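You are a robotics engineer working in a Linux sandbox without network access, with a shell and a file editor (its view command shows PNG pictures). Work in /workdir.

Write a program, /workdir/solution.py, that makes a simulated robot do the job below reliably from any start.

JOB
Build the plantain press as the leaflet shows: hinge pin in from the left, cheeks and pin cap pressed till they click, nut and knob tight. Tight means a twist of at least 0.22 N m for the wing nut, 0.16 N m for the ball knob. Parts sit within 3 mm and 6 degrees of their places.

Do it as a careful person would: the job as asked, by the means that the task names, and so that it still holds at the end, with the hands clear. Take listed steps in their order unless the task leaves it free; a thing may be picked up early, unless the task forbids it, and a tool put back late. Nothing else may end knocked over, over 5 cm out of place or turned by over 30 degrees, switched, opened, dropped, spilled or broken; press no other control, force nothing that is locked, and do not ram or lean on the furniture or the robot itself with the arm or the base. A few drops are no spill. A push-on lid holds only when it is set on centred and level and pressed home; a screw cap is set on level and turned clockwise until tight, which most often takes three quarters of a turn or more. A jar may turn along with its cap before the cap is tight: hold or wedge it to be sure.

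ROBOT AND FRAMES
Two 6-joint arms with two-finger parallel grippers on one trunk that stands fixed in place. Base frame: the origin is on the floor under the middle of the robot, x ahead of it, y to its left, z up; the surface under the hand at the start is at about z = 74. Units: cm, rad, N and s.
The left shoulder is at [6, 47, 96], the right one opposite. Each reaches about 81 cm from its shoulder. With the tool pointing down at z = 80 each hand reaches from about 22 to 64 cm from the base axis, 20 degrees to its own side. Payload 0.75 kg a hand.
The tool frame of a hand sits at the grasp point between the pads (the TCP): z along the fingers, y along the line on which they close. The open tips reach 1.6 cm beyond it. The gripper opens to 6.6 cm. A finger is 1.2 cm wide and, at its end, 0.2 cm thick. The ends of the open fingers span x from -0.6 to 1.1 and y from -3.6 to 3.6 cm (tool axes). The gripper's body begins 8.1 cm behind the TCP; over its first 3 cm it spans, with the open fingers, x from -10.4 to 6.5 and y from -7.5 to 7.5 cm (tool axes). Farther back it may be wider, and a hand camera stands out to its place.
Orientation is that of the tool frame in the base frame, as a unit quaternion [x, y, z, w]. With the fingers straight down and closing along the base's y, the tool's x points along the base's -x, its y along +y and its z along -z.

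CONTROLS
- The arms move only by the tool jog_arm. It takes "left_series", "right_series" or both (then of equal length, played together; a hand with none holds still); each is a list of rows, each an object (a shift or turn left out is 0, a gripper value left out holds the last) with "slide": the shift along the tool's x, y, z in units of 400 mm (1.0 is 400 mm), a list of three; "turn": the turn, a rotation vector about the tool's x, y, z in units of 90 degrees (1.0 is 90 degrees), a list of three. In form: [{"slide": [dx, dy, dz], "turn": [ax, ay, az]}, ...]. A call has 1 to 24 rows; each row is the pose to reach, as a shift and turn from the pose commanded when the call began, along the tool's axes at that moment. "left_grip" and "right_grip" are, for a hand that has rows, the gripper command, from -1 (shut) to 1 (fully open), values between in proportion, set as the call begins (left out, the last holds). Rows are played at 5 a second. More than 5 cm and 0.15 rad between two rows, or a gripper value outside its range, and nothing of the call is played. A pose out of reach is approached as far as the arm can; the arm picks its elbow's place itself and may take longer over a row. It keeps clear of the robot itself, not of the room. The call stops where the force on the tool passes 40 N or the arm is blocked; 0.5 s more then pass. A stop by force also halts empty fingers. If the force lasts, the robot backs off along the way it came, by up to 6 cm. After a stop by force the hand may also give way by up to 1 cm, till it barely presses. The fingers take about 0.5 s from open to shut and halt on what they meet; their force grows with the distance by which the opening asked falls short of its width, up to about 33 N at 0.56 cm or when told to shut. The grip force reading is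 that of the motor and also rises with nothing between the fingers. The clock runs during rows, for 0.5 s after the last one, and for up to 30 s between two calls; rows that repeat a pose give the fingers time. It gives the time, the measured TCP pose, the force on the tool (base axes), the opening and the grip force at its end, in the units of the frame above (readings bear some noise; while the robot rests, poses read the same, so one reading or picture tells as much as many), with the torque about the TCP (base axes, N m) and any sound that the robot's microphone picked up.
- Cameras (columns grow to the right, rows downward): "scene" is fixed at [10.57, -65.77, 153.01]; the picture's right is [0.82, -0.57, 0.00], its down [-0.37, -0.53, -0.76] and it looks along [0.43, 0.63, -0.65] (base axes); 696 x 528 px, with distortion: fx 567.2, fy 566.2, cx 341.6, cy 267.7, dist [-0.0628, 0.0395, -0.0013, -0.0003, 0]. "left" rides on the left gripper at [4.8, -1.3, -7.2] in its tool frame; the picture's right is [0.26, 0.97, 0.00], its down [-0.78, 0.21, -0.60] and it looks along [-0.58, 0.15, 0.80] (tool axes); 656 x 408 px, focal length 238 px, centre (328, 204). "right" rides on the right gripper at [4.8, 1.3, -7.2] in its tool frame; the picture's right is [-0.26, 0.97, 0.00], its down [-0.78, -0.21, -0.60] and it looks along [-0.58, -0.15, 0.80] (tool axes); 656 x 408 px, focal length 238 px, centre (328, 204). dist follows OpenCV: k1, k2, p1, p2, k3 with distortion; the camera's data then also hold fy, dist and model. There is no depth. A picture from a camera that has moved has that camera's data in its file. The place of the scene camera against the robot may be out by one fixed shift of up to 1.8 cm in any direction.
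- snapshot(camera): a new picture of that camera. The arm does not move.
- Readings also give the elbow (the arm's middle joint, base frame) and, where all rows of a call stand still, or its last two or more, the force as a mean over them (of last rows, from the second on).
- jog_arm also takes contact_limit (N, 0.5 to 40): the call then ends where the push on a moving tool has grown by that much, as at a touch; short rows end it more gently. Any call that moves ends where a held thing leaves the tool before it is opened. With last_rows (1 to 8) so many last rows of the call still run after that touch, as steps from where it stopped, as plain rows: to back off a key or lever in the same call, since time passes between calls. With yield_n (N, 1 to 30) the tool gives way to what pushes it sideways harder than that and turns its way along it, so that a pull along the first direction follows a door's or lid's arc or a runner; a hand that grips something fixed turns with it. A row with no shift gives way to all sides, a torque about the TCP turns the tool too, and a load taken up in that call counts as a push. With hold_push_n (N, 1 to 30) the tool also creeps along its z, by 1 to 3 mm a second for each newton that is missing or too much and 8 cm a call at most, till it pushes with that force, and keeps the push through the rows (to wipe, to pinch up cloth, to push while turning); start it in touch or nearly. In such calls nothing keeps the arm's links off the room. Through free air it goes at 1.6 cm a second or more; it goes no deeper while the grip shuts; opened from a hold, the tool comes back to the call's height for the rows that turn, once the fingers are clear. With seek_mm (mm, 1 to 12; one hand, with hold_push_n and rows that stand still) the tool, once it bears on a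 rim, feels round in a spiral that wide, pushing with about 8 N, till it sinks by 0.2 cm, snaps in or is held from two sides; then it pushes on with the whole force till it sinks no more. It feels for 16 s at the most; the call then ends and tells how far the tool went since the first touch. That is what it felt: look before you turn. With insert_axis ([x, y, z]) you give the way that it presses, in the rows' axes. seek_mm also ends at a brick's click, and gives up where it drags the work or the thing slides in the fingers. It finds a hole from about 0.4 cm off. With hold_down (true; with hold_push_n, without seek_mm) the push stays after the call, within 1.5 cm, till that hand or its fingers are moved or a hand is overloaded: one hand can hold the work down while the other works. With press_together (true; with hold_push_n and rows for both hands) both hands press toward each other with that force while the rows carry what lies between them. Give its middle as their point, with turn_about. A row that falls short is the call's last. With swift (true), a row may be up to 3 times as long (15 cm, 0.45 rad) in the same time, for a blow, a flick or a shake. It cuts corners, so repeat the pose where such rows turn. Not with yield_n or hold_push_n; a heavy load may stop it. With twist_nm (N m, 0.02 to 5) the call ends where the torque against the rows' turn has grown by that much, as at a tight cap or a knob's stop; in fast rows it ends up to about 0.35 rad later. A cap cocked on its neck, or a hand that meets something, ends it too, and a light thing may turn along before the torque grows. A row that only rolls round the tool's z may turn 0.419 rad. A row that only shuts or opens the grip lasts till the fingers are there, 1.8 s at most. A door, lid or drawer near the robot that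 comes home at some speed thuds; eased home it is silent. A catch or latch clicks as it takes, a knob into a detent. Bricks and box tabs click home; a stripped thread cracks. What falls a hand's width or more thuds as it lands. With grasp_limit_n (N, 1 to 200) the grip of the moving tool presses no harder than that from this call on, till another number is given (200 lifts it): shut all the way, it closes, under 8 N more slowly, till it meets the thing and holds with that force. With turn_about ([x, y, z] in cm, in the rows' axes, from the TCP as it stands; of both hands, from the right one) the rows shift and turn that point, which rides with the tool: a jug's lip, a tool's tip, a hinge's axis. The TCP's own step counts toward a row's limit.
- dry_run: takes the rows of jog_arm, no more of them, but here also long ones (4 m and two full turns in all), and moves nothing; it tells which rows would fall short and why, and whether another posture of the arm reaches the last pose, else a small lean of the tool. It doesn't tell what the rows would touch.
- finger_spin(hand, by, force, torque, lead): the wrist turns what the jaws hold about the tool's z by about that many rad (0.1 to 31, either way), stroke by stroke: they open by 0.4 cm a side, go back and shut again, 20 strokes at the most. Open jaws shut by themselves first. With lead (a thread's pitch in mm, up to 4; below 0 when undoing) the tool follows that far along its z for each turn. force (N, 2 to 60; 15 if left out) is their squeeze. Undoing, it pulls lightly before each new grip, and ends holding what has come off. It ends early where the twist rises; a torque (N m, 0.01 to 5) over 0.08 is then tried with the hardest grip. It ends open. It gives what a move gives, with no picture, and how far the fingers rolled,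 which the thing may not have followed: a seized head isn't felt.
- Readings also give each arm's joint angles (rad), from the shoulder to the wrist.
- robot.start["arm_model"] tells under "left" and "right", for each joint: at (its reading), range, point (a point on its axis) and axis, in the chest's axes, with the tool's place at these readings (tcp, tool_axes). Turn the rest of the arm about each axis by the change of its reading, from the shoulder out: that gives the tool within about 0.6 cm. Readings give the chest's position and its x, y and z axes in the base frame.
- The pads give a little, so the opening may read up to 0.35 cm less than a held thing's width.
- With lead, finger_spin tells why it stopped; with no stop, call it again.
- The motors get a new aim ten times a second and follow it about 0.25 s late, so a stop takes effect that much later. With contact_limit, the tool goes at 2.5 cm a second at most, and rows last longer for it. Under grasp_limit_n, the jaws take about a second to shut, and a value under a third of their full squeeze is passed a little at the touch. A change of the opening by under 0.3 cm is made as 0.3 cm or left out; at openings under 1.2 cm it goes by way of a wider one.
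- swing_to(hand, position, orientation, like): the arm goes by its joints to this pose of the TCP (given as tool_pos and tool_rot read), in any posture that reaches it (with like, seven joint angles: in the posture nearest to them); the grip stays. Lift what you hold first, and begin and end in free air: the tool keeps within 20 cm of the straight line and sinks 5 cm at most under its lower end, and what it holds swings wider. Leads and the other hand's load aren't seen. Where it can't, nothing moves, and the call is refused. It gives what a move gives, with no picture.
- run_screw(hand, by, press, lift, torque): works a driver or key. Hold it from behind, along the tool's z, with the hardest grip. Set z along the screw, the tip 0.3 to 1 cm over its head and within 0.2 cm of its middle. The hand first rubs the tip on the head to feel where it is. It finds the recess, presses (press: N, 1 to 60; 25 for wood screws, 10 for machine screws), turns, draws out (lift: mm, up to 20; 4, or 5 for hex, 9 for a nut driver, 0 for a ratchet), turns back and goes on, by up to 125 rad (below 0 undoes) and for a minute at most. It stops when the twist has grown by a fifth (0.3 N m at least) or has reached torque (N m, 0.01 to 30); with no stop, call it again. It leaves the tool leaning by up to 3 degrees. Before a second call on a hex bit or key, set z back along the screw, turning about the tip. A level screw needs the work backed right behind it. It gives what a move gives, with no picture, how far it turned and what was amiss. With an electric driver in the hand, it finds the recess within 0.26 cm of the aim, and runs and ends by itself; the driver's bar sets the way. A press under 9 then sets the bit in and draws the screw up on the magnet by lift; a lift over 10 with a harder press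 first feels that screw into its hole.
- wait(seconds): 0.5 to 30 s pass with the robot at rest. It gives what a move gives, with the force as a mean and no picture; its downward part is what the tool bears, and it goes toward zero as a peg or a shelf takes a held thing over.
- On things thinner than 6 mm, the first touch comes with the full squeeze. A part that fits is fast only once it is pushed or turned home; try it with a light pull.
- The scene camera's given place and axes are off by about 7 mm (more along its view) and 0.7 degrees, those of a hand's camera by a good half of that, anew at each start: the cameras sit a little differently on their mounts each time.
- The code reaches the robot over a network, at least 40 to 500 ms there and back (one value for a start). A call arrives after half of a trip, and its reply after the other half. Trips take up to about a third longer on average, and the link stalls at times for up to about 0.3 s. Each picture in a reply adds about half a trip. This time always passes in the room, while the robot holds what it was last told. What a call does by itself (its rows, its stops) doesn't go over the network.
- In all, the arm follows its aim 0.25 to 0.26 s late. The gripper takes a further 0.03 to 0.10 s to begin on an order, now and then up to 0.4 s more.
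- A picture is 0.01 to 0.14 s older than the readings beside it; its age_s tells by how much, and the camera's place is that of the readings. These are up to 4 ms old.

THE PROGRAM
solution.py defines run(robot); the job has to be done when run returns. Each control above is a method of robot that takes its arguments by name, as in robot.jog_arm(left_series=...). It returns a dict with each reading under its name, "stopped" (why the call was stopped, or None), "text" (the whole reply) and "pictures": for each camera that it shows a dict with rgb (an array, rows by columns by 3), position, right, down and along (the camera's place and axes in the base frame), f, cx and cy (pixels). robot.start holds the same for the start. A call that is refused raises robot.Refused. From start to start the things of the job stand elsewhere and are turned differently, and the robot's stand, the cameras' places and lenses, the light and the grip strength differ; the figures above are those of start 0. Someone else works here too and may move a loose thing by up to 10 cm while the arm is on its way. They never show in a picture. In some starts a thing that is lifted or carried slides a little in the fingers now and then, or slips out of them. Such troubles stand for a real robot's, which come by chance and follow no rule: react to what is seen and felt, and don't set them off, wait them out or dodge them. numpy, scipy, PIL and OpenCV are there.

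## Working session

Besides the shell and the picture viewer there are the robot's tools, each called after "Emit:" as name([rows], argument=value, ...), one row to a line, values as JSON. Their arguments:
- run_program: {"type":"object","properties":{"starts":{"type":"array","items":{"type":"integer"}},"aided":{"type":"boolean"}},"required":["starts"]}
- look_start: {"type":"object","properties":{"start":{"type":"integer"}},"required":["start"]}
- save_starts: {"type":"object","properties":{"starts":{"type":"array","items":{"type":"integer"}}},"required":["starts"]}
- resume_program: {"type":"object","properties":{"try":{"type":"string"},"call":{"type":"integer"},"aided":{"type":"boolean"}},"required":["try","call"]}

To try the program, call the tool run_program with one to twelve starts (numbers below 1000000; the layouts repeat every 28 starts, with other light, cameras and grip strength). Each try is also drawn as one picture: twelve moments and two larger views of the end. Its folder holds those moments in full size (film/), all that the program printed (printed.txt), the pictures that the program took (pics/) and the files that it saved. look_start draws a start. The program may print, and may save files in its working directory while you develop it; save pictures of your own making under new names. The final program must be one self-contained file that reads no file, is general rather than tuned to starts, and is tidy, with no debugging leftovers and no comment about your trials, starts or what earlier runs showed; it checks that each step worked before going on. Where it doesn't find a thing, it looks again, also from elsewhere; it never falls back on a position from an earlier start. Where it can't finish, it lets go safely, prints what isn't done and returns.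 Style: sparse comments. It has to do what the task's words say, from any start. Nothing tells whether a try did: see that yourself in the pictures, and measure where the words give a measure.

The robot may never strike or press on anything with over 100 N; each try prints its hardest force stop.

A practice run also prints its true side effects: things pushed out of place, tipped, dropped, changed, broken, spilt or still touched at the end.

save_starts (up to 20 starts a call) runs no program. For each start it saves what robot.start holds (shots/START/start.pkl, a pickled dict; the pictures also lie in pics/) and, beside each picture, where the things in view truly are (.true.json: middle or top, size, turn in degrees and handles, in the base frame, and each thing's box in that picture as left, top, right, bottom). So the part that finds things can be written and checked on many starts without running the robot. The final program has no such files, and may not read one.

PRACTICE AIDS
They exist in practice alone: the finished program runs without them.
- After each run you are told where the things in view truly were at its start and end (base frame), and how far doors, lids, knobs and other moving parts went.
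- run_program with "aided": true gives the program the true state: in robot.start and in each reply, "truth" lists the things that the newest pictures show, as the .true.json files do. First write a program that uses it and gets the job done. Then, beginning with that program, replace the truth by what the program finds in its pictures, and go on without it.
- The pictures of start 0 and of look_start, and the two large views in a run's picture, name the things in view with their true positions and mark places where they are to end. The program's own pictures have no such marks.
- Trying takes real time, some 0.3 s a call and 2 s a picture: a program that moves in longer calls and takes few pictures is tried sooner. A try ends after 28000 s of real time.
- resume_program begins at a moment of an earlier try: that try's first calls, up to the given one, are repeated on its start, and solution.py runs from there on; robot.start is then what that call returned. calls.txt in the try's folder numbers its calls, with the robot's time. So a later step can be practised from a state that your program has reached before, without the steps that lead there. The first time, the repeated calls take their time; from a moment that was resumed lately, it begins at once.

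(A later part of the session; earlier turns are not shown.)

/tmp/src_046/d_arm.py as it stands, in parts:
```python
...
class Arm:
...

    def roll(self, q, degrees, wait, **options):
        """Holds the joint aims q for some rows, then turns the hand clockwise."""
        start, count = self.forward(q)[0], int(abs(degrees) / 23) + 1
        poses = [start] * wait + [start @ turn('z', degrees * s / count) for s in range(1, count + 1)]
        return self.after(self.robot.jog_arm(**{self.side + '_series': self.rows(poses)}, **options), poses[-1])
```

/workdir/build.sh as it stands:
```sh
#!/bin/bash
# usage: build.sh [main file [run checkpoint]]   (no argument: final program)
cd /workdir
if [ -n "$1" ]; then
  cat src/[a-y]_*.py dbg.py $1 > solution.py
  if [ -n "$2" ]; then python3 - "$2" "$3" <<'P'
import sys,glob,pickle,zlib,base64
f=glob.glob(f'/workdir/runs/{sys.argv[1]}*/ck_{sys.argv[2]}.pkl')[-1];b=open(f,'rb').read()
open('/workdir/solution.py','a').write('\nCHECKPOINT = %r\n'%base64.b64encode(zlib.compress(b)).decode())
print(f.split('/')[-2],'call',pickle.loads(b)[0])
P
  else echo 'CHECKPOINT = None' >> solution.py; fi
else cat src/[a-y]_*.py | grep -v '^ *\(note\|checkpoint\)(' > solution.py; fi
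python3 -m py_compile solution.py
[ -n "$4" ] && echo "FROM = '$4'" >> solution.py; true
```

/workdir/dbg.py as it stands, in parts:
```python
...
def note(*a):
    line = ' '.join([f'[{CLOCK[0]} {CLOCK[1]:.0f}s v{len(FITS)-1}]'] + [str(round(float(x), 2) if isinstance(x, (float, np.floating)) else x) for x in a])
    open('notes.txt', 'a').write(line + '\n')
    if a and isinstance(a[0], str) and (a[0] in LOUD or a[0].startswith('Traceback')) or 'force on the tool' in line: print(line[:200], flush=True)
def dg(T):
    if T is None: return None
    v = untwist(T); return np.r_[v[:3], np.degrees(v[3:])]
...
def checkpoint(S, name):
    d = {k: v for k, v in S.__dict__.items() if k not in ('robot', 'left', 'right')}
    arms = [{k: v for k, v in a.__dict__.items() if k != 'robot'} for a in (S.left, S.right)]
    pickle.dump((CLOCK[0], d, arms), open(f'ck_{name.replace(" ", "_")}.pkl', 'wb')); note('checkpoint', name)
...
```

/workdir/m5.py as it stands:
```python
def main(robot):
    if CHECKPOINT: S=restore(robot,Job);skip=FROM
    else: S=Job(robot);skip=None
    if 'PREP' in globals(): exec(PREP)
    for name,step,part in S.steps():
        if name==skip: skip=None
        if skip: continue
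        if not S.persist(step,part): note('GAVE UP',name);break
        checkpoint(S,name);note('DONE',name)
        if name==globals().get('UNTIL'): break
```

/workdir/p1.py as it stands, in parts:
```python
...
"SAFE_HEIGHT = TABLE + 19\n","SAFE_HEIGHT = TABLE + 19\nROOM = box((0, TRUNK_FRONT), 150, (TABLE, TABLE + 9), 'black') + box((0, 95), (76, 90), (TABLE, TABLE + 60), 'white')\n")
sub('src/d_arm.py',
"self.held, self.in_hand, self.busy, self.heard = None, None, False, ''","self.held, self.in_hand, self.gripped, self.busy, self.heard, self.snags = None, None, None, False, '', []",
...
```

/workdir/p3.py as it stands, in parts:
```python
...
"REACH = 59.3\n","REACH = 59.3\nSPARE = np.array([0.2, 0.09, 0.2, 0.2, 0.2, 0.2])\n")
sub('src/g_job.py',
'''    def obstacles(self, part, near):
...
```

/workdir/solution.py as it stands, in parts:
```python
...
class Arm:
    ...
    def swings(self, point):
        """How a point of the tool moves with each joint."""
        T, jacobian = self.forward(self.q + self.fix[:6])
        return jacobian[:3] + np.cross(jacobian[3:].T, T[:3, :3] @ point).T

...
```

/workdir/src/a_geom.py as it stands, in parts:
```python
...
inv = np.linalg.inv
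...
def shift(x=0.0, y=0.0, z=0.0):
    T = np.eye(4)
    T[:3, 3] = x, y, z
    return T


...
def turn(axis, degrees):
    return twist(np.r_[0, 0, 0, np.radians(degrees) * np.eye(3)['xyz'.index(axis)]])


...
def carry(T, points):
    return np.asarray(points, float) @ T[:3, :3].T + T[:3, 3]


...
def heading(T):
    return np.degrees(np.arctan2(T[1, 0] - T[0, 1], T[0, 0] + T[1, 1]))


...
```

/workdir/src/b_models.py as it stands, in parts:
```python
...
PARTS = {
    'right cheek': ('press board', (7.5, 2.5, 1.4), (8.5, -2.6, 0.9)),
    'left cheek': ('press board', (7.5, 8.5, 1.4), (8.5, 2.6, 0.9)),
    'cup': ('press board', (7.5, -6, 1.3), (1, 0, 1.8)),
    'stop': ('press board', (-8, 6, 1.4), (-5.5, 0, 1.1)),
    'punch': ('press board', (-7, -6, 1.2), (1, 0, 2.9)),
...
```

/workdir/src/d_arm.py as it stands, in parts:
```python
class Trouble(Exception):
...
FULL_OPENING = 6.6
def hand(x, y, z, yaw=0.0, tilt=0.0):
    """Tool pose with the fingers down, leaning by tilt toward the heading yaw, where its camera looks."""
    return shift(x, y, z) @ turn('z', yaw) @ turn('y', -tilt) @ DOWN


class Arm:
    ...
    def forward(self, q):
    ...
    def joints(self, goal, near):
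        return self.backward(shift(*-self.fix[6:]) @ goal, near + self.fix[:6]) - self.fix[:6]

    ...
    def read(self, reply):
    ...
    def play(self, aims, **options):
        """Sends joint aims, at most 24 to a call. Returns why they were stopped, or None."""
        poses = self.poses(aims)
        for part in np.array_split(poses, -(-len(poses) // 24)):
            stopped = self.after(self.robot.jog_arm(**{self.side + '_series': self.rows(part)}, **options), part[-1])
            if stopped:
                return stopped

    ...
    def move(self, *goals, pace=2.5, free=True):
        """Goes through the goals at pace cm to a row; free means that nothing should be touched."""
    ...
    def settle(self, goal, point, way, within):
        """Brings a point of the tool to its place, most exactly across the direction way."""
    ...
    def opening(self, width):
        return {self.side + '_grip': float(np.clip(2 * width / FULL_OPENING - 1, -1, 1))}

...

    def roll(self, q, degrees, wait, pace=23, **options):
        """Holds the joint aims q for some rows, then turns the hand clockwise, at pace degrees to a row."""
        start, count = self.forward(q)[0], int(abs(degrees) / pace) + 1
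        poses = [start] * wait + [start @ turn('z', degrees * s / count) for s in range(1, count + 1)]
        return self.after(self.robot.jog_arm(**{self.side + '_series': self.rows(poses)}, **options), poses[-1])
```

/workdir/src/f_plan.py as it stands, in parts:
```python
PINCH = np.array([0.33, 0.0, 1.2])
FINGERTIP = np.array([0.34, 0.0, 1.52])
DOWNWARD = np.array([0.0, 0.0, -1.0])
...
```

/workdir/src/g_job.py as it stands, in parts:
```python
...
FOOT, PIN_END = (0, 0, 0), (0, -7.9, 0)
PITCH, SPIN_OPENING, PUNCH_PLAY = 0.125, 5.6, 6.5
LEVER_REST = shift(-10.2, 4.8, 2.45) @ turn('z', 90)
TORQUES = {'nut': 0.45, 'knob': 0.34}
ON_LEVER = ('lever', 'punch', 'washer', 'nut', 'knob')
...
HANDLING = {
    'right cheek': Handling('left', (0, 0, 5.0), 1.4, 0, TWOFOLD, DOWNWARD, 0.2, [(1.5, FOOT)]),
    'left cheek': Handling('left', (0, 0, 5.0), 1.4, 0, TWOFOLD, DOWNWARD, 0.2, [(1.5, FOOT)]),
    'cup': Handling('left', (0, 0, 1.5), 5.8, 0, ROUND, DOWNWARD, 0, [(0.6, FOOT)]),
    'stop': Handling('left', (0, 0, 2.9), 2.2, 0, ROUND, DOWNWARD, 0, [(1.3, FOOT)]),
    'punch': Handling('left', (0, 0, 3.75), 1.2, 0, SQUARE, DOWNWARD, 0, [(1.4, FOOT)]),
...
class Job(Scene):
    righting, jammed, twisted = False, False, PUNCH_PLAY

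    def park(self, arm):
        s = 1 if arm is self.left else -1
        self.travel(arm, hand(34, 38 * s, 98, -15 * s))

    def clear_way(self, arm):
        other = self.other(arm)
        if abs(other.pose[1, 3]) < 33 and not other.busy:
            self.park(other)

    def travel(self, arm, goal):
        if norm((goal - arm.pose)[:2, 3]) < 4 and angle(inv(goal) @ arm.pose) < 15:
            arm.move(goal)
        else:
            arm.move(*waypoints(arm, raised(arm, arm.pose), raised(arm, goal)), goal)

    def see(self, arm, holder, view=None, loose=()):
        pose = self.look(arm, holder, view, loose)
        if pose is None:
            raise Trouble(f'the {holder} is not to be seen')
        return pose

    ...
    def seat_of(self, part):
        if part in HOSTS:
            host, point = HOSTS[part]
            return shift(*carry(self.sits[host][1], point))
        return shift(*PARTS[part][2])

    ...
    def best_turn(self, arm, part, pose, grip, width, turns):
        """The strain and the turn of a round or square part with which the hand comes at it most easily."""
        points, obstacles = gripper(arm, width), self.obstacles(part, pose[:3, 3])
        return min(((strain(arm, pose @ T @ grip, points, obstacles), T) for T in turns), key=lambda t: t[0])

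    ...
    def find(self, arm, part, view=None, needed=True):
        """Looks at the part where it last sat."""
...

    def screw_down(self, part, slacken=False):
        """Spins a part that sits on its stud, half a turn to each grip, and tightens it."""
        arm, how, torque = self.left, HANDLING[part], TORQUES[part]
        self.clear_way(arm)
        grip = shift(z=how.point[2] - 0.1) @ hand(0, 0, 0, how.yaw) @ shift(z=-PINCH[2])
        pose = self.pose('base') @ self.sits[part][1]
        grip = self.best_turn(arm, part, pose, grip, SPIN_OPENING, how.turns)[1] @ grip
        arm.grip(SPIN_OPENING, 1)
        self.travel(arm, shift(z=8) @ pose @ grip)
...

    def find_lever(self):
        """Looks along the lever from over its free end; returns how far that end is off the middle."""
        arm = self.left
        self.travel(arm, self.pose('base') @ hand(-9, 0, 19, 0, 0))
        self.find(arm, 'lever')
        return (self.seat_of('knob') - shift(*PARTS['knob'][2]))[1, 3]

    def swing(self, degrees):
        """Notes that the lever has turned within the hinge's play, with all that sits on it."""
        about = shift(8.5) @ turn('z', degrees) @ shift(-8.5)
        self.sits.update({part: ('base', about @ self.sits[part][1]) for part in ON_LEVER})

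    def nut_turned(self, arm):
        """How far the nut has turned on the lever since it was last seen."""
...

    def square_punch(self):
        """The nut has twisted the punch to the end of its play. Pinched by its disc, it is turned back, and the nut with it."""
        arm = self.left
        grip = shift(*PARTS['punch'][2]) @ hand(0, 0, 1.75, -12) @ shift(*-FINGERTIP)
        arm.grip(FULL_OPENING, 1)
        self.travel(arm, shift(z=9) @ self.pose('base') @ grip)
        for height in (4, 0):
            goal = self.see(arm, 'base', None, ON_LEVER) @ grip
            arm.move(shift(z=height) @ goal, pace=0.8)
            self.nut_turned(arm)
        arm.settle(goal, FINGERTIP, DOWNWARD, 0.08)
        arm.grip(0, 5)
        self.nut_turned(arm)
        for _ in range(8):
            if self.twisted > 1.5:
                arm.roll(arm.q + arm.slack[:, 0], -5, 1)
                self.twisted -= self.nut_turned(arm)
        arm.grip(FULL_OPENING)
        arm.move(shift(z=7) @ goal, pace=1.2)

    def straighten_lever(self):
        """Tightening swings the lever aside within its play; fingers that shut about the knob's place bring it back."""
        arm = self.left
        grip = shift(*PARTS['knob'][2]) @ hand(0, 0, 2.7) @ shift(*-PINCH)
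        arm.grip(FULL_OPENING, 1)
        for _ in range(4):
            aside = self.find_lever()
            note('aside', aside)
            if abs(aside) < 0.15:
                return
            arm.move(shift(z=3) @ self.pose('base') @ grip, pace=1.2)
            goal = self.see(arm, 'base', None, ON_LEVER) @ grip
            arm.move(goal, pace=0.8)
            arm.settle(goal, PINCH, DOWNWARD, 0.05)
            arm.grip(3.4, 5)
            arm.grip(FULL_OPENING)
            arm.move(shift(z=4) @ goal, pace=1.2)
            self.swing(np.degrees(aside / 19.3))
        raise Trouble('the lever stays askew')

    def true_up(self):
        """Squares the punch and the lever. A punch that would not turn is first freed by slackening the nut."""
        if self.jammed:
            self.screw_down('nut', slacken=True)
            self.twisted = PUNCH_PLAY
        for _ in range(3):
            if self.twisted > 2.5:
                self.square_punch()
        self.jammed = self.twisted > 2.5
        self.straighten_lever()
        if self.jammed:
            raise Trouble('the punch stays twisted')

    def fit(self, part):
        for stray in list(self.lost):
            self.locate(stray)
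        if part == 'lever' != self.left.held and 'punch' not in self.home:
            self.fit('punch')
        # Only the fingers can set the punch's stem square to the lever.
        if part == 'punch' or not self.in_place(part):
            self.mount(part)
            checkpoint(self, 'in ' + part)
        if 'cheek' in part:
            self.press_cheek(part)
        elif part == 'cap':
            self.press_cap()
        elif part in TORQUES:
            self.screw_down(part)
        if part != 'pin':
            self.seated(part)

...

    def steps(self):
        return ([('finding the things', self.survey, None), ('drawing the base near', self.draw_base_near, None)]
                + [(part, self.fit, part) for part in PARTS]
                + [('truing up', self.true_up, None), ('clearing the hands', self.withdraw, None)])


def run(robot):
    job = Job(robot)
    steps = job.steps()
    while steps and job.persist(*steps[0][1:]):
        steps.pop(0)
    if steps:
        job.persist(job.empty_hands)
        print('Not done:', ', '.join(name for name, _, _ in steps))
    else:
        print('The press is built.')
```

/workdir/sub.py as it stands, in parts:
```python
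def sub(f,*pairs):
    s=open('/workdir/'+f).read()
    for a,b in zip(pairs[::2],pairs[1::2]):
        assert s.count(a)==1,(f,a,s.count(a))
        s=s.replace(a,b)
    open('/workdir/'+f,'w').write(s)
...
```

```bash
cd /workdir && cp -r src src_bak076 && cat sub.py && python3 - <<'P'
from sub import *
f='src/g_job.py'
s=open(f).read()
a=s.index("    def screw_down(self, part, slacken=False):");b=s.index("    def find_lever(self):")
s=s[:a]+'''    def reach_screw(self, part):
        """Brings the open fingers about the nut or the knob. Returns their grip, its seat, and its height over that."""
        arm, how = self.left, HANDLING[part]
        self.clear_way(arm)
        grip = shift(z=how.point[2] - 0.1) @ hand(0, 0, 0, how.yaw) @ shift(z=-PINCH[2])
        pose = self.pose('base') @ self.sits[part][1]
        grip = self.best_turn(arm, part, pose, grip, SPIN_OPENING, how.turns)[1] @ grip
        arm.grip(SPIN_OPENING, 1)
        self.travel(arm, shift(z=8) @ pose @ grip)
        for height in (3.5, 0):
            pose, sits = self.find(arm, part), self.sits[part][1]
            above = max((sits - self.seat_of(part))[2, 3], 0)
            seat = pose @ inv(sits) @ shift(*sits[:3, 3] + above * DOWNWARD) @ turn('z', heading(sits))
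            arm.move(shift(z=above + height) @ seat @ grip, pace=0.8)
        arm.settle(shift(z=above) @ seat @ grip, (0, 0, PINCH[2]), DOWNWARD, 0.09)
        note('above', above, dg(inv(seat @ grip) @ arm.pose))
        return grip, seat, above

    def leave_screw(self, part, grip, above=0):
        arm = self.left
        arm.play([arm.q + arm.slack[:, 0]] * 2)
        turned = heading(inv(self.pose('base')) @ arm.pose @ inv(grip))
        self.sits[part] = 'base', self.seat_of(part) @ shift(z=above) @ turn('z', turned)
        arm.grip(SPIN_OPENING)
        arm.move(shift(z=4.5) @ arm.pose, pace=1.2)
        self.find_lever()
        self.find(arm, part)

    def screw_down(self, part):
        """Spins a part that sits on its stud, half a turn to each grip, and tightens it in ever smaller steps."""
        arm, torque = self.left, TORQUES[part]
        grip, seat, above = self.reach_screw(part)
        lowest = arm.joints(seat @ grip, arm.q)
        rise = arm.joints(shift(z=1) @ seat @ grip, lowest) - lowest
        lead, drags, twist_nm = 0.6 * np.eye(6)[1] * arm.slack[1, 1], [0.1], 0

        def roll(degrees, wait, **options):
            wanted = lowest + rise * max(above, 0)
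            arm.roll(np.r_[(wanted + arm.slack[:, 0] + lead)[:5], arm.q[5]], degrees, wait, **options)
            return wanted - arm.q

        arm.grip(0)
        for _ in range(200):
            step = np.clip(70 * (torque - twist_nm), 5, 15) if twist_nm > 0.1 else 20 if above < 0.22 else 60
            if np.degrees(arm.q[5]) - step < -155:
                lead = np.clip(lead + 0.6 * roll(-180, 2, **arm.opening(SPIN_OPENING)), -arm.slack[:, 1], arm.slack[:, 1])
                note('back', above, (arm.pose - seat @ grip)[2, 3] - max(above, 0), carry(inv(seat) @ arm.pose, (0, 0, 1.2))[:2], np.array(drags[-3:]))
                roll(0, 3, **arm.opening(0))
            before = arm.q[5]
            roll(step, 1)
            above -= PITCH * (before - arm.q[5]) / (2 * np.pi)
            slipped = arm.width < HANDLING[part].width - 0.5
            twist_nm = 0 if slipped else arm.moment[2] - np.median(drags)
            note('tighten' if twist_nm > 0.1 else 'spin', above * 2880, step, arm.moment[2], twist_nm, arm.width, np.degrees(arm.q[5]))
            if slipped or twist_nm >= torque or above < -3 * PITCH:
                break
            if twist_nm <= 0.1:
                drags.append(arm.moment[2])
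        checkpoint(self, 'spun ' + part)
        self.leave_screw(part, grip, max(above, 0) * (twist_nm < torque))
        if twist_nm < torque or (self.sits[part][1] - self.seat_of(part))[2, 3] > 0.25:
            raise Trouble(f'the {part} is not tight')

    def slacken_nut(self):
        arm = self.left
        grip = self.reach_screw('nut')[0]
        if arm.q[5] > 0.9:
            arm.roll(arm.q + arm.slack[:, 0], 180, 1)
        arm.grip(0)
        for _ in range(6):
            arm.roll(arm.q + arm.slack[:, 0], -20, 1)
            note('slacken', arm.moment[2], arm.width, np.degrees(arm.q[5]))
        self.leave_screw('nut', grip)

'''+s[b:]
a=s.index("    def square_punch(self):");b=s.index("    def straighten_lever(self):")
s=s[:a]+'''    def turn_punch(self):
        """Pinches the punch by its disc and turns it back; the nut's wings show how far it has come."""
        arm, before = self.left, self.twisted
        grip = shift(*PARTS['punch'][2]) @ hand(0, 0, 1.75, -12) @ shift(*-FINGERTIP)
        arm.grip(FULL_OPENING, 1)
        self.travel(arm, shift(z=9) @ self.pose('base') @ grip)
        for height in (4, 0):
            goal = self.see(arm, 'base', None, ON_LEVER) @ grip
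            arm.move(shift(z=height) @ goal, pace=0.8)
            self.nut_turned(arm)
        arm.settle(goal, FINGERTIP, DOWNWARD, 0.08)
        arm.grip(0, 5)
        self.nut_turned(arm)
        for _ in range(8):
            if self.twisted > 1.5:
                arm.roll(arm.q + arm.slack[:, 0], -5, 1)
                self.twisted -= self.nut_turned(arm)
        arm.grip(FULL_OPENING)
        arm.move(shift(z=7) @ goal, pace=1.2)
        note('punch', before, self.twisted)
        return before - self.twisted

    def square_punch(self):
        """The nut twists the punch to the end of its play. If it is wedged there, it is freed with the nut slack."""
        for _ in range(4):
            if self.wedged:
                self.slacken_nut()
                self.twisted = PUNCH_PLAY
                self.turn_punch()
                self.screw_down('nut')
                self.twisted, self.wedged = PUNCH_PLAY, False
            while self.twisted > 2.5 and not self.wedged:
                self.wedged = self.turn_punch() < 1.3 and self.twisted > 2.5

'''+s[b:]
a=s.index("    def true_up(self):");b=s.index("    def fit(self, part):")
s=s[:a]+s[b:]
s=s.replace("righting, jammed, twisted = False, False, PUNCH_PLAY","righting, wedged, twisted = False, False, PUNCH_PLAY")
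old=s[s.index("    def steps(self):"):s.index("def run(robot):")]
s=s.replace(old,'''    def steps(self):
        *fits, knob = [(part, self.fit, part) for part in PARTS]
        return [('finding the things', self.survey, None), ('drawing the base near', self.draw_base_near, None), *fits,
                ('squaring the punch', self.square_punch, None), knob,
                ('straightening the lever', self.straighten_lever, None), ('clearing the hands', self.withdraw, None)]


''')
s=s.replace('''        print('Not done:', ', '.join(name for name, _, _ in steps))
    else:
        print('The press is built.')''','''        print('Not done:', ', '.join(name for name, _, _ in steps))
    else:
        print('Not done: squaring the punch' if job.wedged else 'The press is built.')''')
s=s.replace("TORQUES = {'nut': 0.45, 'knob': 0.34}","TORQUES = {'nut': 0.45, 'knob': 0.32}")
open(f,'w').write(s)
sub('src/d_arm.py','''def roll(self, q, degrees, wait, pace=23, **options):
        """Holds the joint aims q for some rows, then turns the hand clockwise, at pace degrees to a row."""
        start, count = self.forward(q)[0], int(abs(degrees) / pace) + 1''','''def roll(self, q, degrees, wait, **options):
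        """Holds the joint aims q for some rows, then turns the hand clockwise."""
        start, count = self.forward(q)[0], int(abs(degrees) / 23) + 1''')
P
./build.sh m5.py 076_start91 nut 'squaring the punch'
```

```text
def sub(f,*pairs):
    s=open('/workdir/'+f).read()
    for a,b in zip(pairs[::2],pairs[1::2]):
        assert s.count(a)==1,(f,a,s.count(a))
        s=s.replace(a,b)
    open('/workdir/'+f,'w').write(s)
def between_(f,a,b,new):
    s=open('/workdir/'+f).read();i=s.index(a);j=s.index(b,i) if b else len(s)
    open('/workdir/'+f,'w').write(s[:i]+new+s[j:])
076_start91 call 486
```

Emit:
resume_program(try="076_start91", call=486)

```text
start 91: the program ran to its end; ended at 1581 s after 477 calls; force stops 0; side effects: none; picture: runs/077_start91/film.png
truly, at the start (base frame, cm): press base middle [54.7, 7.5, 75.2], turned -92.0 degrees; lever stop middle [49.1, 35.6, 77.7], turned -74.0 degrees; cup mould middle [67.3, 28.3, 76.6], turned -74.0 degrees; punch middle [53.4, 24.3, 78.8], turned -74.0 degrees; press lever middle [52.4, -23.9, 78.1], turned -106.0 degrees; hinge pin middle [57.1, 34.6, 76.8], turned 16.0 degrees; thick washer middle [47.4, -13.7, 76.3], turned -106.0 degrees; hinge cheek middle [63.3, 42.2, 79.4], turned -74.0 degrees; hinge cheek middle [65.0, 36.5, 79.4], turned -74.0 degrees; pin cap middle [49.1, -7.4, 76.2], turned -15.0 degrees; wing nut middle [56.4, -11.0, 76.3], turned -106.0 degrees; ball knob middle [63.2, -14.5, 77.7], turned -106.0 degrees; press board middle [58.4, 32.0, 75.4], turned -74.0 degrees; lever board middle [54.8, -16.8, 75.4], turned -106.0 degrees
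truly, at the end (base frame, cm): press base middle [36.5, 6.7, 75.2], turned -92.0 degrees; lever stop middle [31.0, 6.8, 77.5], turned -112.0 degrees; cup mould middle [37.4, 6.6, 77.1], turned -108.0 degrees; punch middle [37.5, 6.6, 80.5], turned 172.0 degrees; press lever middle [35.4, 6.6, 81.8], turned -92.0 degrees; hinge pin middle [45.0, 6.5, 80.9], turned 178.0 degrees; thick washer middle [37.5, 6.6, 82.3], turned -87.0 degrees; hinge cheek middle [45.0, 9.0, 79.0], turned -93.0 degrees; hinge cheek middle [44.9, 3.8, 79.0], turned -92.0 degrees; pin cap middle [44.8, 2.1, 80.9], turned -2.0 degrees; wing nut middle [37.5, 6.6, 83.6], turned -143.0 degrees; ball knob middle [25.8, 6.9, 84.6], turned -50.0 degrees; press board middle [58.2, 32.0, 75.4], turned -74.0 degrees; lever board middle [54.6, -16.9, 75.4], turned -106.0 degrees
Trouble: the knob is not where it was
```

```bash
cd /workdir && grep -v "look base\|find lever\|spin " runs/077_start91/notes.txt | cut -c1-150 | head -190
```

```text
[491 879s v1] nut turned -0.86 0.79 -1.9 -0.03 6.6 40.27
[494 882s v3] nut turned -0.15 0.55 -1.8 0.0 6.6 40.12
[496 884s v4] nut turned 0.07 0.54 -0.72 -0.03 4.28 40.25
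[498 886s v5] nut turned 0.13 0.56 2.12 -0.68 4.28 43.54
[500 887s v6] nut turned -0.11 0.56 2.36 -0.74 4.31 46.62
[502 889s v7] nut turned 0.16 0.56 2.32 -0.7 4.31 49.66
[504 890s v8] nut turned -0.25 0.55 2.34 -0.6 4.31 52.76
[506 892s v9] nut turned -0.51 0.4 2.35 -0.46 4.28 56.3
[508 893s v10] nut turned 0.32 0.46 2.36 -0.57 4.27 59.75
[510 895s v11] nut turned -0.02 0.51 2.51 -0.87 4.27 62.72
[512 896s v12] nut turned 0.28 0.55 2.24 -1.07 4.3 65.53
[514 901s v12] punch 6.5 6.49
[518 912s v13] find nut 0.92 [  0.04  -0.35  -0.     0.     0.01 -49.91]
[520 915s v14] find nut 0.87 [  0.04  -0.37  -0.     0.01   0.01 -49.8 ]
[521 918s v14] above 0 [-0.04 -0.02 -0.   -0.05 -0.09  0.11]
[523 921s v14] slacken 0.01 1.58 -68.42
[524 922s v14] slacken -0.4 1.61 -49.22
[525 923s v14] slacken -0.15 1.61 -30.04
[526 924s v14] slacken -0.08 1.6 -10.93
[527 925s v14] slacken -0.12 1.58 8.45
[528 926s v14] slacken -0.12 1.58 27.6
[534 934s v16] find nut 0.8 [ 0.03 -0.32 -0.   -0.01 -0.   35.97]
[539 942s v18] nut turned 0.17 0.6 2.12 0.01 6.58 40.38
[542 946s v20] nut turned 0.53 0.51 2.25 0.07 6.58 40.56
[544 948s v21] nut turned 2.93 0.55 -0.13 -0.01 4.26 40.47
[546 949s v22] nut turned 3.48 0.5 1.0 -0.09 4.26 44.72
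[548 951s v23] nut turned 5.51 0.49 0.56 -0.05 4.26 49.34
[550 955s v23] punch 6.5 -2.49
[553 960s v24] find nut 0.76 [-0.06 -0.08 -0.   -0.01 -0.01 46.15]
[555 964s v25] find nut 0.82 [-0.04 -0.09 -0.   -0.01 -0.   45.61]
[557 968s v25] above 0.0 [ 0.01  0.03 -0.06 -0.11  0.13 -0.04]
[562 974s v25] tighten -74.33 20 0.22 0.12 1.68 -68.66
[564 977s v25] tighten -107.66 20 0.38 0.28 1.57 -101.99
[565 978s v25] tighten -118.49 11.9 0.41 0.31 1.6 -112.82
[566 979s v25] tighten -126.99 9.8 0.53 0.43 1.63 -121.32
[567 980s v25] tighten -130.37 5.0 0.61 0.51 1.63 -124.7
[567 980s v25] checkpoint spun nut
[575 999s v27] find nut 0.77 [  0.05   0.17  -0.     0.01   0.01 -56.4 ]
[580 1006s v29] nut turned 1.0 0.86 -1.55 -0.06 6.6 40.44
[583 1010s v31] nut turned -0.11 0.62 -1.74 0.06 6.6 40.56
[586 1013s v32] nut turned -0.05 0.59 -0.66 -0.03 4.28 40.55
[588 1015s v33] nut turned -0.1 0.49 1.69 -0.54 4.3 43.94
[590 1016s v34] nut turned 0.15 0.57 2.26 -0.77 4.31 47.07
[592 1018s v35] nut turned 0.12 0.59 2.29 -0.74 4.32 49.92
[594 1019s v36] nut turned -0.17 0.53 2.34 -0.64 4.31 52.95
[596 1021s v37] nut turned -0.6 0.39 2.08 -0.43 4.3 56.59
[598 1022s v38] nut turned 0.59 0.43 2.12 -0.6 4.27 60.19
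[600 1024s v39] nut turned -0.41 0.45 2.05 -0.86 4.27 62.94
[602 1025s v40] nut turned 0.34 0.54 2.35 -0.99 4.28 65.78
[604 1030s v40] punch 6.5 6.59
[607 1036s v41] find nut 0.77 [ -0.03  -0.41  -0.     0.01   0.01 -51.33]
[609 1040s v42] find nut 0.78 [ -0.02  -0.42  -0.     0.01   0.01 -51.33]
[612 1046s v42] above 0.0 [-0.01 -0.04  0.    0.26  0.01 -0.03]
[615 1051s v42] slacken -0.15 1.58 -70.24
[616 1052s v42] slacken -0.35 1.58 -51.74
[617 1053s v42] slacken -0.09 1.58 -32.67
[618 1054s v42] slacken -0.08 1.57 -13.4
[619 1055s v42] slacken -0.09 1.57 6.27
[620 1056s v42] slacken -0.08 1.57 25.77
[626 1064s v44] find nut 0.81 [  -0.01   -0.29   -0.      0.     -0.02 -145.63]
[631 1073s v46] nut turned 0.58 0.62 1.99 -0.02 6.58 40.09
[634 1076s v48] nut turned 1.05 0.45 2.15 0.0 6.58 40.4
[637 1080s v49] nut turned 0.17 0.53 -0.16 -0.05 4.3 40.43
[639 1081s v50] nut turned 2.18 0.4 1.18 -0.44 4.3 44.26
[641 1083s v51] nut turned -0.19 0.5 2.26 -0.39 4.3 48.03
[643 1084s v52] nut turned 0.44 0.42 2.5 -0.57 4.27 51.39
[645 1086s v53] nut turned 1.34 0.46 2.49 -0.67 4.26 54.71
[647 1087s v54] nut turned 1.48 0.41 2.52 -0.88 4.27 57.73
[649 1092s v54] punch 6.5 1.25
[652 1097s v55] find nut 0.72 [  -0.08   -0.41   -0.      0.     -0.01 -144.26]
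[654 1100s v56] find nut 0.88 [  -0.08   -0.41   -0.     -0.01   -0.01 -145.21]
[655 1103s v56] above 0.0 [-0.06 -0.03 -0.08  0.15 -0.2  -0.08]
[661 1110s v56] tighten -92.57 20 0.35 0.23 1.58 -99.57
[662 1111s v56] tighten -106.48 15.0 0.37 0.25 1.62 -113.48
[663 1112s v56] tighten -119.2 14.0 0.47 0.35 1.69 -126.21
[664 1114s v56] tighten -124.63 7.0 0.55 0.43 1.69 -131.63
[665 1114s v56] tighten -128.16 5.0 0.71 0.59 1.69 -135.16
[665 1114s v56] checkpoint spun nut
[673 1133s v58] find nut 0.77 [  0.1   -0.01  -0.    -0.01   0.01 122.88]
[678 1141s v60] nut turned -0.6 0.83 -0.77 -0.01 6.59 40.33
[681 1145s v62] nut turned 0.22 0.57 -0.65 0.01 6.59 40.31
[683 1147s v63] nut turned -0.16 0.57 -0.7 -0.03 4.3 40.18
[685 1148s v64] nut turned -0.08 0.51 2.2 -0.71 4.3 43.48
[687 1150s v65] nut turned 0.18 0.59 2.31 -0.8 4.32 46.68
[689 1151s v66] nut turned 0.17 0.54 2.49 -0.63 4.31 49.98
[691 1153s v67] nut turned -0.13 0.54 2.25 -0.6 4.31 53.34
[693 1154s v68] nut turned 0.1 0.58 2.38 -0.45 4.28 57.09
[695 1156s v69] nut turned -0.83 0.4 2.25 -0.67 4.27 60.49
[697 1157s v70] nut turned -0.27 0.51 2.4 -0.88 4.27 63.39
[699 1159s v71] nut turned 0.32 0.53 2.28 -1.02 4.3 66.16
[701 1164s v71] punch 6.5 7.03
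[704 1170s v72] find nut 0.85 [  0.04  -0.43  -0.    -0.01   0.01 125.67]
[706 1173s v73] find nut 0.76 [  0.03  -0.44  -0.    -0.01   0.01 125.72]
[708 1177s v73] above 0.0 [-0.02 -0.02 -0.    0.19  0.03 -0.16]
[711 1182s v73] slacken -0.17 1.58 -73.18
[712 1183s v73] slacken -0.46 1.6 -54.61
[713 1184s v73] slacken -0.15 1.58 -35.52
[714 1186s v73] slacken -0.09 1.58 -16.12
[715 1187s v73] slacken -0.11 1.57 3.29
[716 1188s v73] slacken -0.07 1.57 22.39
[722 1196s v75] find nut 0.8 [-0.02 -0.25 -0.   -0.02 -0.01 31.35]
[727 1204s v77] nut turned 0.53 0.67 1.43 -0.03 6.58 40.16
[730 1207s v79] nut turned 1.22 0.47 1.34 -0.03 6.58 40.22
[732 1209s v80] nut turned -0.37 0.48 0.41 0.01 4.3 40.18
[734 1211s v81] nut turned 2.04 0.47 1.82 -0.4 4.3 44.05
[736 1212s v82] nut turned 0.98 0.45 2.3 -0.5 4.27 47.57
[738 1214s v83] nut turned -0.84 0.49 2.34 -0.58 4.27 50.93
[740 1215s v84] nut turned 2.06 0.41 2.4 -0.74 4.27 54.33
[742 1217s v85] nut turned -0.21 0.38 2.42 -0.92 4.27 57.41
[744 1218s v86] nut turned 0.13 0.42 2.43 -1.02 4.28 60.0
[746 1220s v87] nut turned 1.2 0.42 2.26 -0.82 4.31 63.05
[748 1224s v87] punch 6.5 1.13
[751 1230s v88] find nut 0.77 [-0.04 -0.39 -0.   -0.02 -0.01 31.  ]
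[753 1233s v89] find nut 0.93 [-0.06 -0.4  -0.   -0.02  0.   30.82]
[754 1236s v89] above 0.0 [ 0.02  0.05 -0.19 -0.18  0.13  0.19]
[760 1243s v89] tighten -92.76 20 0.44 0.37 1.58 -102.73
[761 1244s v89] tighten -96.99 5.6 0.42 0.35 1.58 -106.97
[762 1245s v89] tighten -102.78 7.0 0.43 0.36 1.63 -112.76
[763 1246s v89] tighten -108.07 6.3 0.33 0.26 1.67 -118.04
[764 1247s v89] tighten -119.84 13.3 0.58 0.51 1.7 -129.82
[764 1247s v89] checkpoint spun nut
[772 1266s v91] find nut 0.86 [  0.09  -0.1   -0.    -0.01  -0.   -51.42]
[777 1274s v93] nut turned -0.55 0.76 -0.16 0.09 6.58 40.51
[780 1277s v95] nut turned -0.03 0.63 -0.19 -0.01 6.58 40.55
[782 1279s v96] nut turned -0.06 0.56 0.0 0.0 4.28 40.61
[784 1280s v97] nut turned 0.24 0.56 2.48 -0.76 4.28 43.83
[786 1282s v98] nut turned -0.25 0.55 2.46 -0.75 4.31 47.1
[788 1283s v99] nut turned 0.11 0.55 2.24 -0.6 4.32 50.47
[790 1285s v100] nut turned -0.23 0.51 2.41 -0.52 4.3 53.93
[792 1286s v101] nut turned -0.3 0.42 2.31 -0.51 4.28 57.26
[794 1288s v102] nut turned 0.04 0.5 2.39 -0.67 4.27 60.63
[796 1289s v103] nut turned 0.59 0.5 2.4 -0.83 4.27 63.65
[798 1291s v104] nut turned -0.08 0.48 2.04 -0.82 4.3 66.64
[800 1295s v104] punch 6.5 6.39
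[800 1295s v104] checkpoint squaring the punch
[800 1295s v104] DONE squaring the punch
[800 1295s v104] grip knob 126.69 44 0.18
[800 1295s v104] turning knob 12.7 left [ 43.75  10.85  78.91 112.94 118.25 -20.93] 3.74 21
[804 1307s v105] find knob 0.02 [18.62  5.39 -6.87 -1.98  3.06  2.13]
[804 1307s v105] TROUBLE the knob is not where it was
[804 1307s v105] checkpoint trouble knob 0
[815 1327s v106] spot knob 0 0.47 [ 63.72 -14.73  77.73]
[820 1343s v107] look lever board 0.9
[824 1349s v108] look lever board 0.9
[825 1352s v108] study 0.44 [-0. -0.  1.] 0.23 [-1.  -0.2  0. ] 0.38 [-0. -0.  1.] 0.40 [-0.7 -0.6  0.4] 0.39 [-0.7 -0.5  0.4] 0.40 [-0.8  0.   0.6]
[825 1352s v108] locate knob 0 0.44 [ 63.21 -14.43  75.15   0.15  -0.41 -14.06]
[825 1352s v108] spot knob 0 0.1 [25.05  5.48 84.95]
[825 1352s v108] spot knob 0 0.07 [31.81  6.85 78.87]
[825 1352s v108] grip knob 0.0 32 0.01
[828 1360s v109] look lever board 0.97
[828 1360s v109] find knob 0.94 [ 0.03  0.01  0.    0.18 -0.35  1.37]
[830 1363s v110] look lever board 1.0
[830 1363s v110] find knob 0.91 [-0.04 -0.05  0.05  0.23 -0.4   1.08]
[834 1370s v110] at grip [ 0.07 -0.    0.14 -0.02  0.03 -0.14]
[835 1372s v110] width 3.5
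[837 1376s v111] hold 0.9 12 3.5 [-0.    0.01 -0.17  0.28 -0.65  0.01]
[837 1376s v111] checkpoint got knob
[840 1384s v112] hold 0.98 1 3.5 [ 0.02  0.01 -0.2   0.06 -1.49 -0.03]
[842 1387s v113] hold 0.99 1 3.5 [ 0.03  0.01 -0.2   0.06 -1.63 -0.04]
[844 1389s v114] hold 0.99 1 3.5 [ 0.03  0.01 -0.2   0.01 -1.75  0.  ]
[848 1396s v114] over 1.6 [ 0.07  0.03  1.83  0.25  0.15 -0.25]
[850 1397s v115] hold 0.99 1 3.5 [ 0.03  0.01 -0.2  -0.07 -1.82  0.04]
[850 1397s v115] probe [-0.12 -0.03  1.14  0.04  0.78 -0.31] [-1.5 -3.2  0.3]
[852 1399s v116] hold 0.99 1 3.5 [ 0.02  0.01 -0.2   0.02 -2.32  0.01]
[852 1399s v116] down [-0.05 -0.05  0.92  0.31 -0.69  0.02] [-0.5 -1.4 -0.6]
[855 1404s v117] find knob 0.96 [-0.01 -0.45  0.78  0.27 -0.29 39.81]
[855 1404s v117] checkpoint in knob
[860 1417s v118] find knob 0.99 [-0.03 -0.36  0.76  0.19 -0.28 39.8 ]
[862 1420s v119] find knob 0.98 [-0.02 -0.32  0.74  0.14 -0.27 39.83]
[864 1424s v119] above 0.81 [ 0.06 -0.03 -0.74  0.19  0.44 -0.3 ]
[868 1432s v119] back 0.77 -0.05 [-0.04 -0.02] [0.1  0.05 0.08]
[873 1440s v119] back 0.71 -0.04 [-0.14 -0.02] [0.1  0.08 0.06]
[878 1449s v119] back 0.65 0.01 [-0.1 -0. ] [0.03 0.03 0.04]
[883 1458s v119] back 0.59 0.02 [-0.04  0.02] [0.08 0.08 0.07]
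[888 1466s v119] back 0.53 0.03 [-0.06  0.09] [0.07 0.07 0.07]
[893 1475s v119] back 0.46 0.06 [-0.    0.05] [0.11 0.1  0.1 ]
[898 1484s v119] back 0.4 0.04 [ 0.01 -0.02] [0.1  0.07 0.12]
[903 1492s v119] back 0.34 0.01 [-0.01  0.1 ] [0.11 0.13 0.05]
[908 1501s v119] back 0.28 0.08 [-0.04  0.02] [0.09 0.1  0.03]
[916 1513s v119] back 0.2 0.02 [-0.05 -0.03] [0.03 0.08 0.08]
[927 1527s v119] back 0.14 -0.04 [-0.08  0.03] [0.11 0.11 0.07]
[938 1541s v119] back 0.08 -0.08 [-0.03  0.04] [0.06 0.14 0.04]
[940 1544s v119] tighten 208.46 20 0.21 0.13 3.53 24.16
[941 1545s v119] tighten 196.41 13.3 0.34 0.26 3.53 12.12
[942 1546s v119] tighten 192.44 5.0 0.4 0.32 3.53 8.15
[942 1546s v119] checkpoint spun knob
[948 1556s v121] find knob 1.0 [-0.04 -0.49 -0.07  0.   -0.03 43.28]
[948 1556s v121] checkpoint knob
[948 1556s v121] DONE knob
[951 1560s v122] aside -0.51
```

```bash
cd /workdir && python3 - <<'P'
from sub import *
f='src/g_job.py'
sub(f,"for part in ON_LEVER})","for part in self.home.intersection(ON_LEVER)})")
sub(f,'''        def roll(degrees, wait, **options):
            wanted = lowest + rise * max(above, 0)
            arm.roll(np.r_[(wanted + arm.slack[:, 0] + lead)[:5], arm.q[5]], degrees, wait, **options)
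            return wanted - arm.q
''','''        def roll(degrees, wait, lift=0, **options):
            wanted = lowest + rise * max(above, 0)
            aims = np.r_[(wanted + arm.slack[:, 0] + lead)[:5], arm.q[5]]
            if lift:
                aims[1] += lift / arm.swings(PINCH)[2, 1] - arm.slack[1, 1] - lead[1]
            arm.roll(aims, degrees, wait, **options)
            return wanted - arm.q
''','''            roll(step, 1)
''','''            roll(step, 1 + 2 * bool(LIFT), LIFT * (part == 'nut' and step < 60))
''',"arm.width, np.degrees(arm.q[5]))\n            if slipped","arm.width, np.degrees(arm.q[5]), (arm.pose - seat @ grip)[2, 3] - max(above, 0), arm.force[2])\n            if slipped")
sub(f,"PITCH, SPIN_OPENING, PUNCH_PLAY = 0.125, 5.6, 6.5","PITCH, SPIN_OPENING, PUNCH_PLAY, LIFT = 0.125, 5.6, 6.5, 0.25")
P
./build.sh m5.py 076_start91 nut 'squaring the punch'; cat >> solution.py <<'E'
UNTIL='squaring the punch'
PREP='S.wedged=True'
E
```

```text
076_start91 call 486
```

Emit:
resume_program(try="076_start91", call=486)

```text
start 91: the program ran to its end; ended at 1028 s after 116 calls; force stops 0; side effects: none; picture: runs/078_start91/film.png
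truly, at the start (base frame, cm): press base middle [54.7, 7.5, 75.2], turned -92.0 degrees; lever stop middle [49.1, 35.6, 77.7], turned -74.0 degrees; cup mould middle [67.3, 28.3, 76.6], turned -74.0 degrees; punch middle [53.4, 24.3, 78.8], turned -74.0 degrees; press lever middle [52.4, -23.9, 78.1], turned -106.0 degrees; hinge pin middle [57.1, 34.6, 76.8], turned 16.0 degrees; thick washer middle [47.4, -13.7, 76.3], turned -106.0 degrees; hinge cheek middle [63.3, 42.2, 79.4], turned -74.0 degrees; hinge cheek middle [65.0, 36.5, 79.4], turned -74.0 degrees; pin cap middle [49.1, -7.4, 76.2], turned -15.0 degrees; wing nut middle [56.4, -11.0, 76.3], turned -106.0 degrees; ball knob middle [63.2, -14.5, 77.7], turned -106.0 degrees; press board middle [58.4, 32.0, 75.4], turned -74.0 degrees; lever board middle [54.8, -16.8, 75.4], turned -106.0 degrees
truly, at the end (base frame, cm): press base middle [36.5, 6.7, 75.2], turned -92.0 degrees; lever stop middle [31.0, 6.8, 77.5], turned -112.0 degrees; cup mould middle [37.4, 6.6, 77.1], turned -110.0 degrees; punch middle [37.4, 6.4, 80.5], turned 179.0 degrees; press lever middle [35.3, 6.3, 81.8], turned -89.0 degrees; hinge pin middle [44.9, 6.5, 80.9], turned 178.0 degrees; thick washer middle [37.4, 6.3, 82.3], turned -86.0 degrees; hinge cheek middle [45.0, 9.0, 79.0], turned -93.0 degrees; hinge cheek middle [44.9, 3.8, 79.0], turned -92.0 degrees; pin cap middle [44.8, 2.1, 80.9], turned -2.0 degrees; wing nut middle [37.4, 6.4, 83.6], turned 155.0 degrees; ball knob middle [63.2, -14.5, 77.7], turned -106.0 degrees; lever board middle [54.8, -16.8, 75.4], turned -106.0 degrees; press board middle [58.2, 32.0, 75.4], turned -74.0 degrees
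```

```bash
cd /workdir && grep -v "look base\|find lever" runs/078_start91/notes.txt | cut -c1-150 | head -90
```

```text
[489 876s v0] find nut 0.9 [  0.     0.17  -0.    -0.    -0.   -53.34]
[491 880s v1] find nut 0.84 [ -0.01   0.16  -0.    -0.    -0.01 -53.76]
[493 884s v1] above 0.0 [ 0.02  0.03  0.07  0.09 -0.11  0.1 ]
[496 889s v1] slacken -0.14 1.58 -71.57
[497 890s v1] slacken -0.37 1.58 -53.03
[498 891s v1] slacken -0.13 1.58 -34.09
[499 892s v1] slacken -0.07 1.58 -14.92
[500 893s v1] slacken -0.09 1.57 4.12
[501 894s v1] slacken -0.05 1.57 23.43
[507 902s v3] find nut 0.78 [   0.1    -0.21   -0.     -0.      0.01 -146.07]
[512 911s v5] nut turned 0.09 0.69 1.11 -0.05 6.58 40.16
[515 914s v7] nut turned 0.86 0.57 1.12 0.05 6.58 40.12
[517 916s v8] nut turned 0.52 0.52 0.63 0.0 4.28 40.06
[519 918s v9] nut turned 3.64 0.54 1.24 -0.16 4.28 44.43
[521 919s v10] nut turned 2.42 0.46 2.32 -0.38 4.28 48.05
[523 924s v10] punch 6.5 0.44
[526 929s v11] find nut 0.85 [  -0.     -0.39   -0.      0.01    0.01 -139.23]
[528 932s v12] find nut 0.88 [   0.01   -0.39   -0.     -0.      0.01 -140.54]
[529 935s v12] above 0.0 [-0.03  0.   -0.04 -0.17 -0.22  0.13]
[531 938s v12] spin -17.55 20 0.06 -0.04 1.68 -18.55 0.05 -5.0
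[532 939s v12] spin -36.7 20 0.09 0.01 1.68 -37.7 0.07 -3.8
[533 941s v12] spin -56.14 20 0.11 0.02 1.68 -57.14 0.08 -4.3
[534 942s v12] spin -75.34 20 0.16 0.07 1.68 -76.34 0.07 -4.6
[535 944s v12] tighten -94.73 20 0.23 0.13 1.68 -95.73 0.08 -2.8
[536 945s v12] spin -108.93 15.0 0.15 0.05 1.66 -109.93 0.08 -3.7
[537 947s v12] spin -127.96 20 0.2 0.1 1.57 -128.96 0.1 -3.6
[538 948s v12] tighten -146.94 20 0.33 0.22 1.57 -147.94 0.11 -3.1
[539 951s v12] back -0.05 0.05 [-0.1  0. ] [0.16 0.15 0.2 ]
[541 954s v12] tighten -160.63 15.0 0.4 0.29 1.58 18.09 0.02 -2.0
[542 955s v12] tighten -170.79 11.2 0.36 0.25 1.61 7.93 0.05 -1.4
[543 957s v12] tighten -183.52 14.0 0.4 0.29 1.68 -4.8 0.06 -2.7
[544 958s v12] tighten -193.22 11.2 0.54 0.43 1.69 -14.5 0.05 -0.1
[545 960s v12] tighten -196.94 5.0 0.53 0.42 1.69 -18.22 0.05 -2.6
[546 961s v12] tighten -200.25 5.0 0.6 0.49 1.69 -21.53 0.07 -3.3
[546 961s v12] checkpoint spun nut
[553 973s v14] find nut 0.82 [  -0.03    0.24   -0.      0.      0.01 -125.93]
[558 981s v16] nut turned 2.58 0.7 -1.72 0.05 6.59 39.75
[561 984s v18] nut turned 1.11 0.57 -1.87 -0.03 6.59 40.25
[565 990s v19] nut turned -0.01 0.58 -1.31 0.07 4.31 40.09
[567 991s v20] nut turned 0.13 0.57 1.59 -0.61 4.31 43.44
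[569 993s v21] nut turned 0.47 0.53 2.54 -0.7 4.31 46.5
[571 994s v22] nut turned 0.44 0.55 2.65 -0.66 4.32 49.72
[573 996s v23] nut turned 1.7 0.45 2.53 -0.63 4.31 53.11
[575 997s v24] nut turned 0.07 0.45 2.48 -0.46 4.3 56.9
[577 999s v25] nut turned -0.26 0.56 2.53 -0.61 4.27 60.39
[579 1000s v26] nut turned 0.48 0.63 2.55 -0.87 4.27 63.4
[581 1002s v27] nut turned 0.56 0.51 2.57 -0.9 4.28 66.08
[583 1006s v27] punch 6.5 2.91
[588 1012s v29] nut turned -1.01 0.74 1.73 0.03 6.58 40.24
[591 1015s v31] nut turned -0.1 0.6 1.61 -0.02 6.58 40.12
[594 1019s v32] nut turned 0.61 0.57 0.73 -0.03 4.27 40.2
[596 1020s v33] nut turned 0.26 0.6 2.27 -0.84 4.27 42.82
[598 1022s v34] nut turned 0.79 0.53 2.43 -1.03 4.28 45.55
[600 1023s v35] nut turned 0.6 0.59 2.31 -0.79 4.3 48.56
[602 1028s v35] punch 2.91 1.25
[602 1028s v35] checkpoint squaring the punch
[602 1028s v35] DONE squaring the punch
```

```bash
cd /workdir && python3 - <<'P'
from sub import *
f='src/g_job.py'
sub(f,"PITCH, SPIN_OPENING, PUNCH_PLAY, LIFT = 0.125, 5.6, 6.5, 0.25","PITCH, SPIN_OPENING, PUNCH_PLAY = 0.125, 5.6, 6.5")
sub(f,'''            roll(step, 1 + 2 * bool(LIFT), LIFT * (part == 'nut' and step < 60))
''','''            # Drawn up by the nut, the punch meets the lever before its stem can wedge there.
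            lift = 0.25 * (part == 'nut' and step < 60)
            roll(step, 3 if lift else 1, lift)
''')
s=open(f).read().replace('twist_nm','excess');open(f,'w').write(s)
P
grep -n "excess" src/g_job.py | head -20; ./build.sh m5.py
```

```text
651:        lead, drags, excess = 0.6 * np.eye(6)[1] * arm.slack[1, 1], [0.1], 0
663:            step = np.clip(70 * (torque - excess), 5, 15) if excess > 0.1 else 20 if above < 0.22 else 60
674:            excess = 0 if slipped else arm.moment[2] - np.median(drags)
675:            note('tighten' if excess > 0.1 else 'spin', above * 2880, step, arm.moment[2], excess, arm.width, np.degrees(arm.q[5]), (arm.pose - seat @ grip)[2, 3] - max(above, 0), arm.force[2])
676:            if slipped or excess >= torque or above < -3 * PITCH:
678:            if excess <= 0.1:
681:        self.leave_screw(part, grip, max(above, 0) * (excess < torque))
682:        if excess < torque or (self.sits[part][1] - self.seat_of(part))[2, 3] > 0.25:
```

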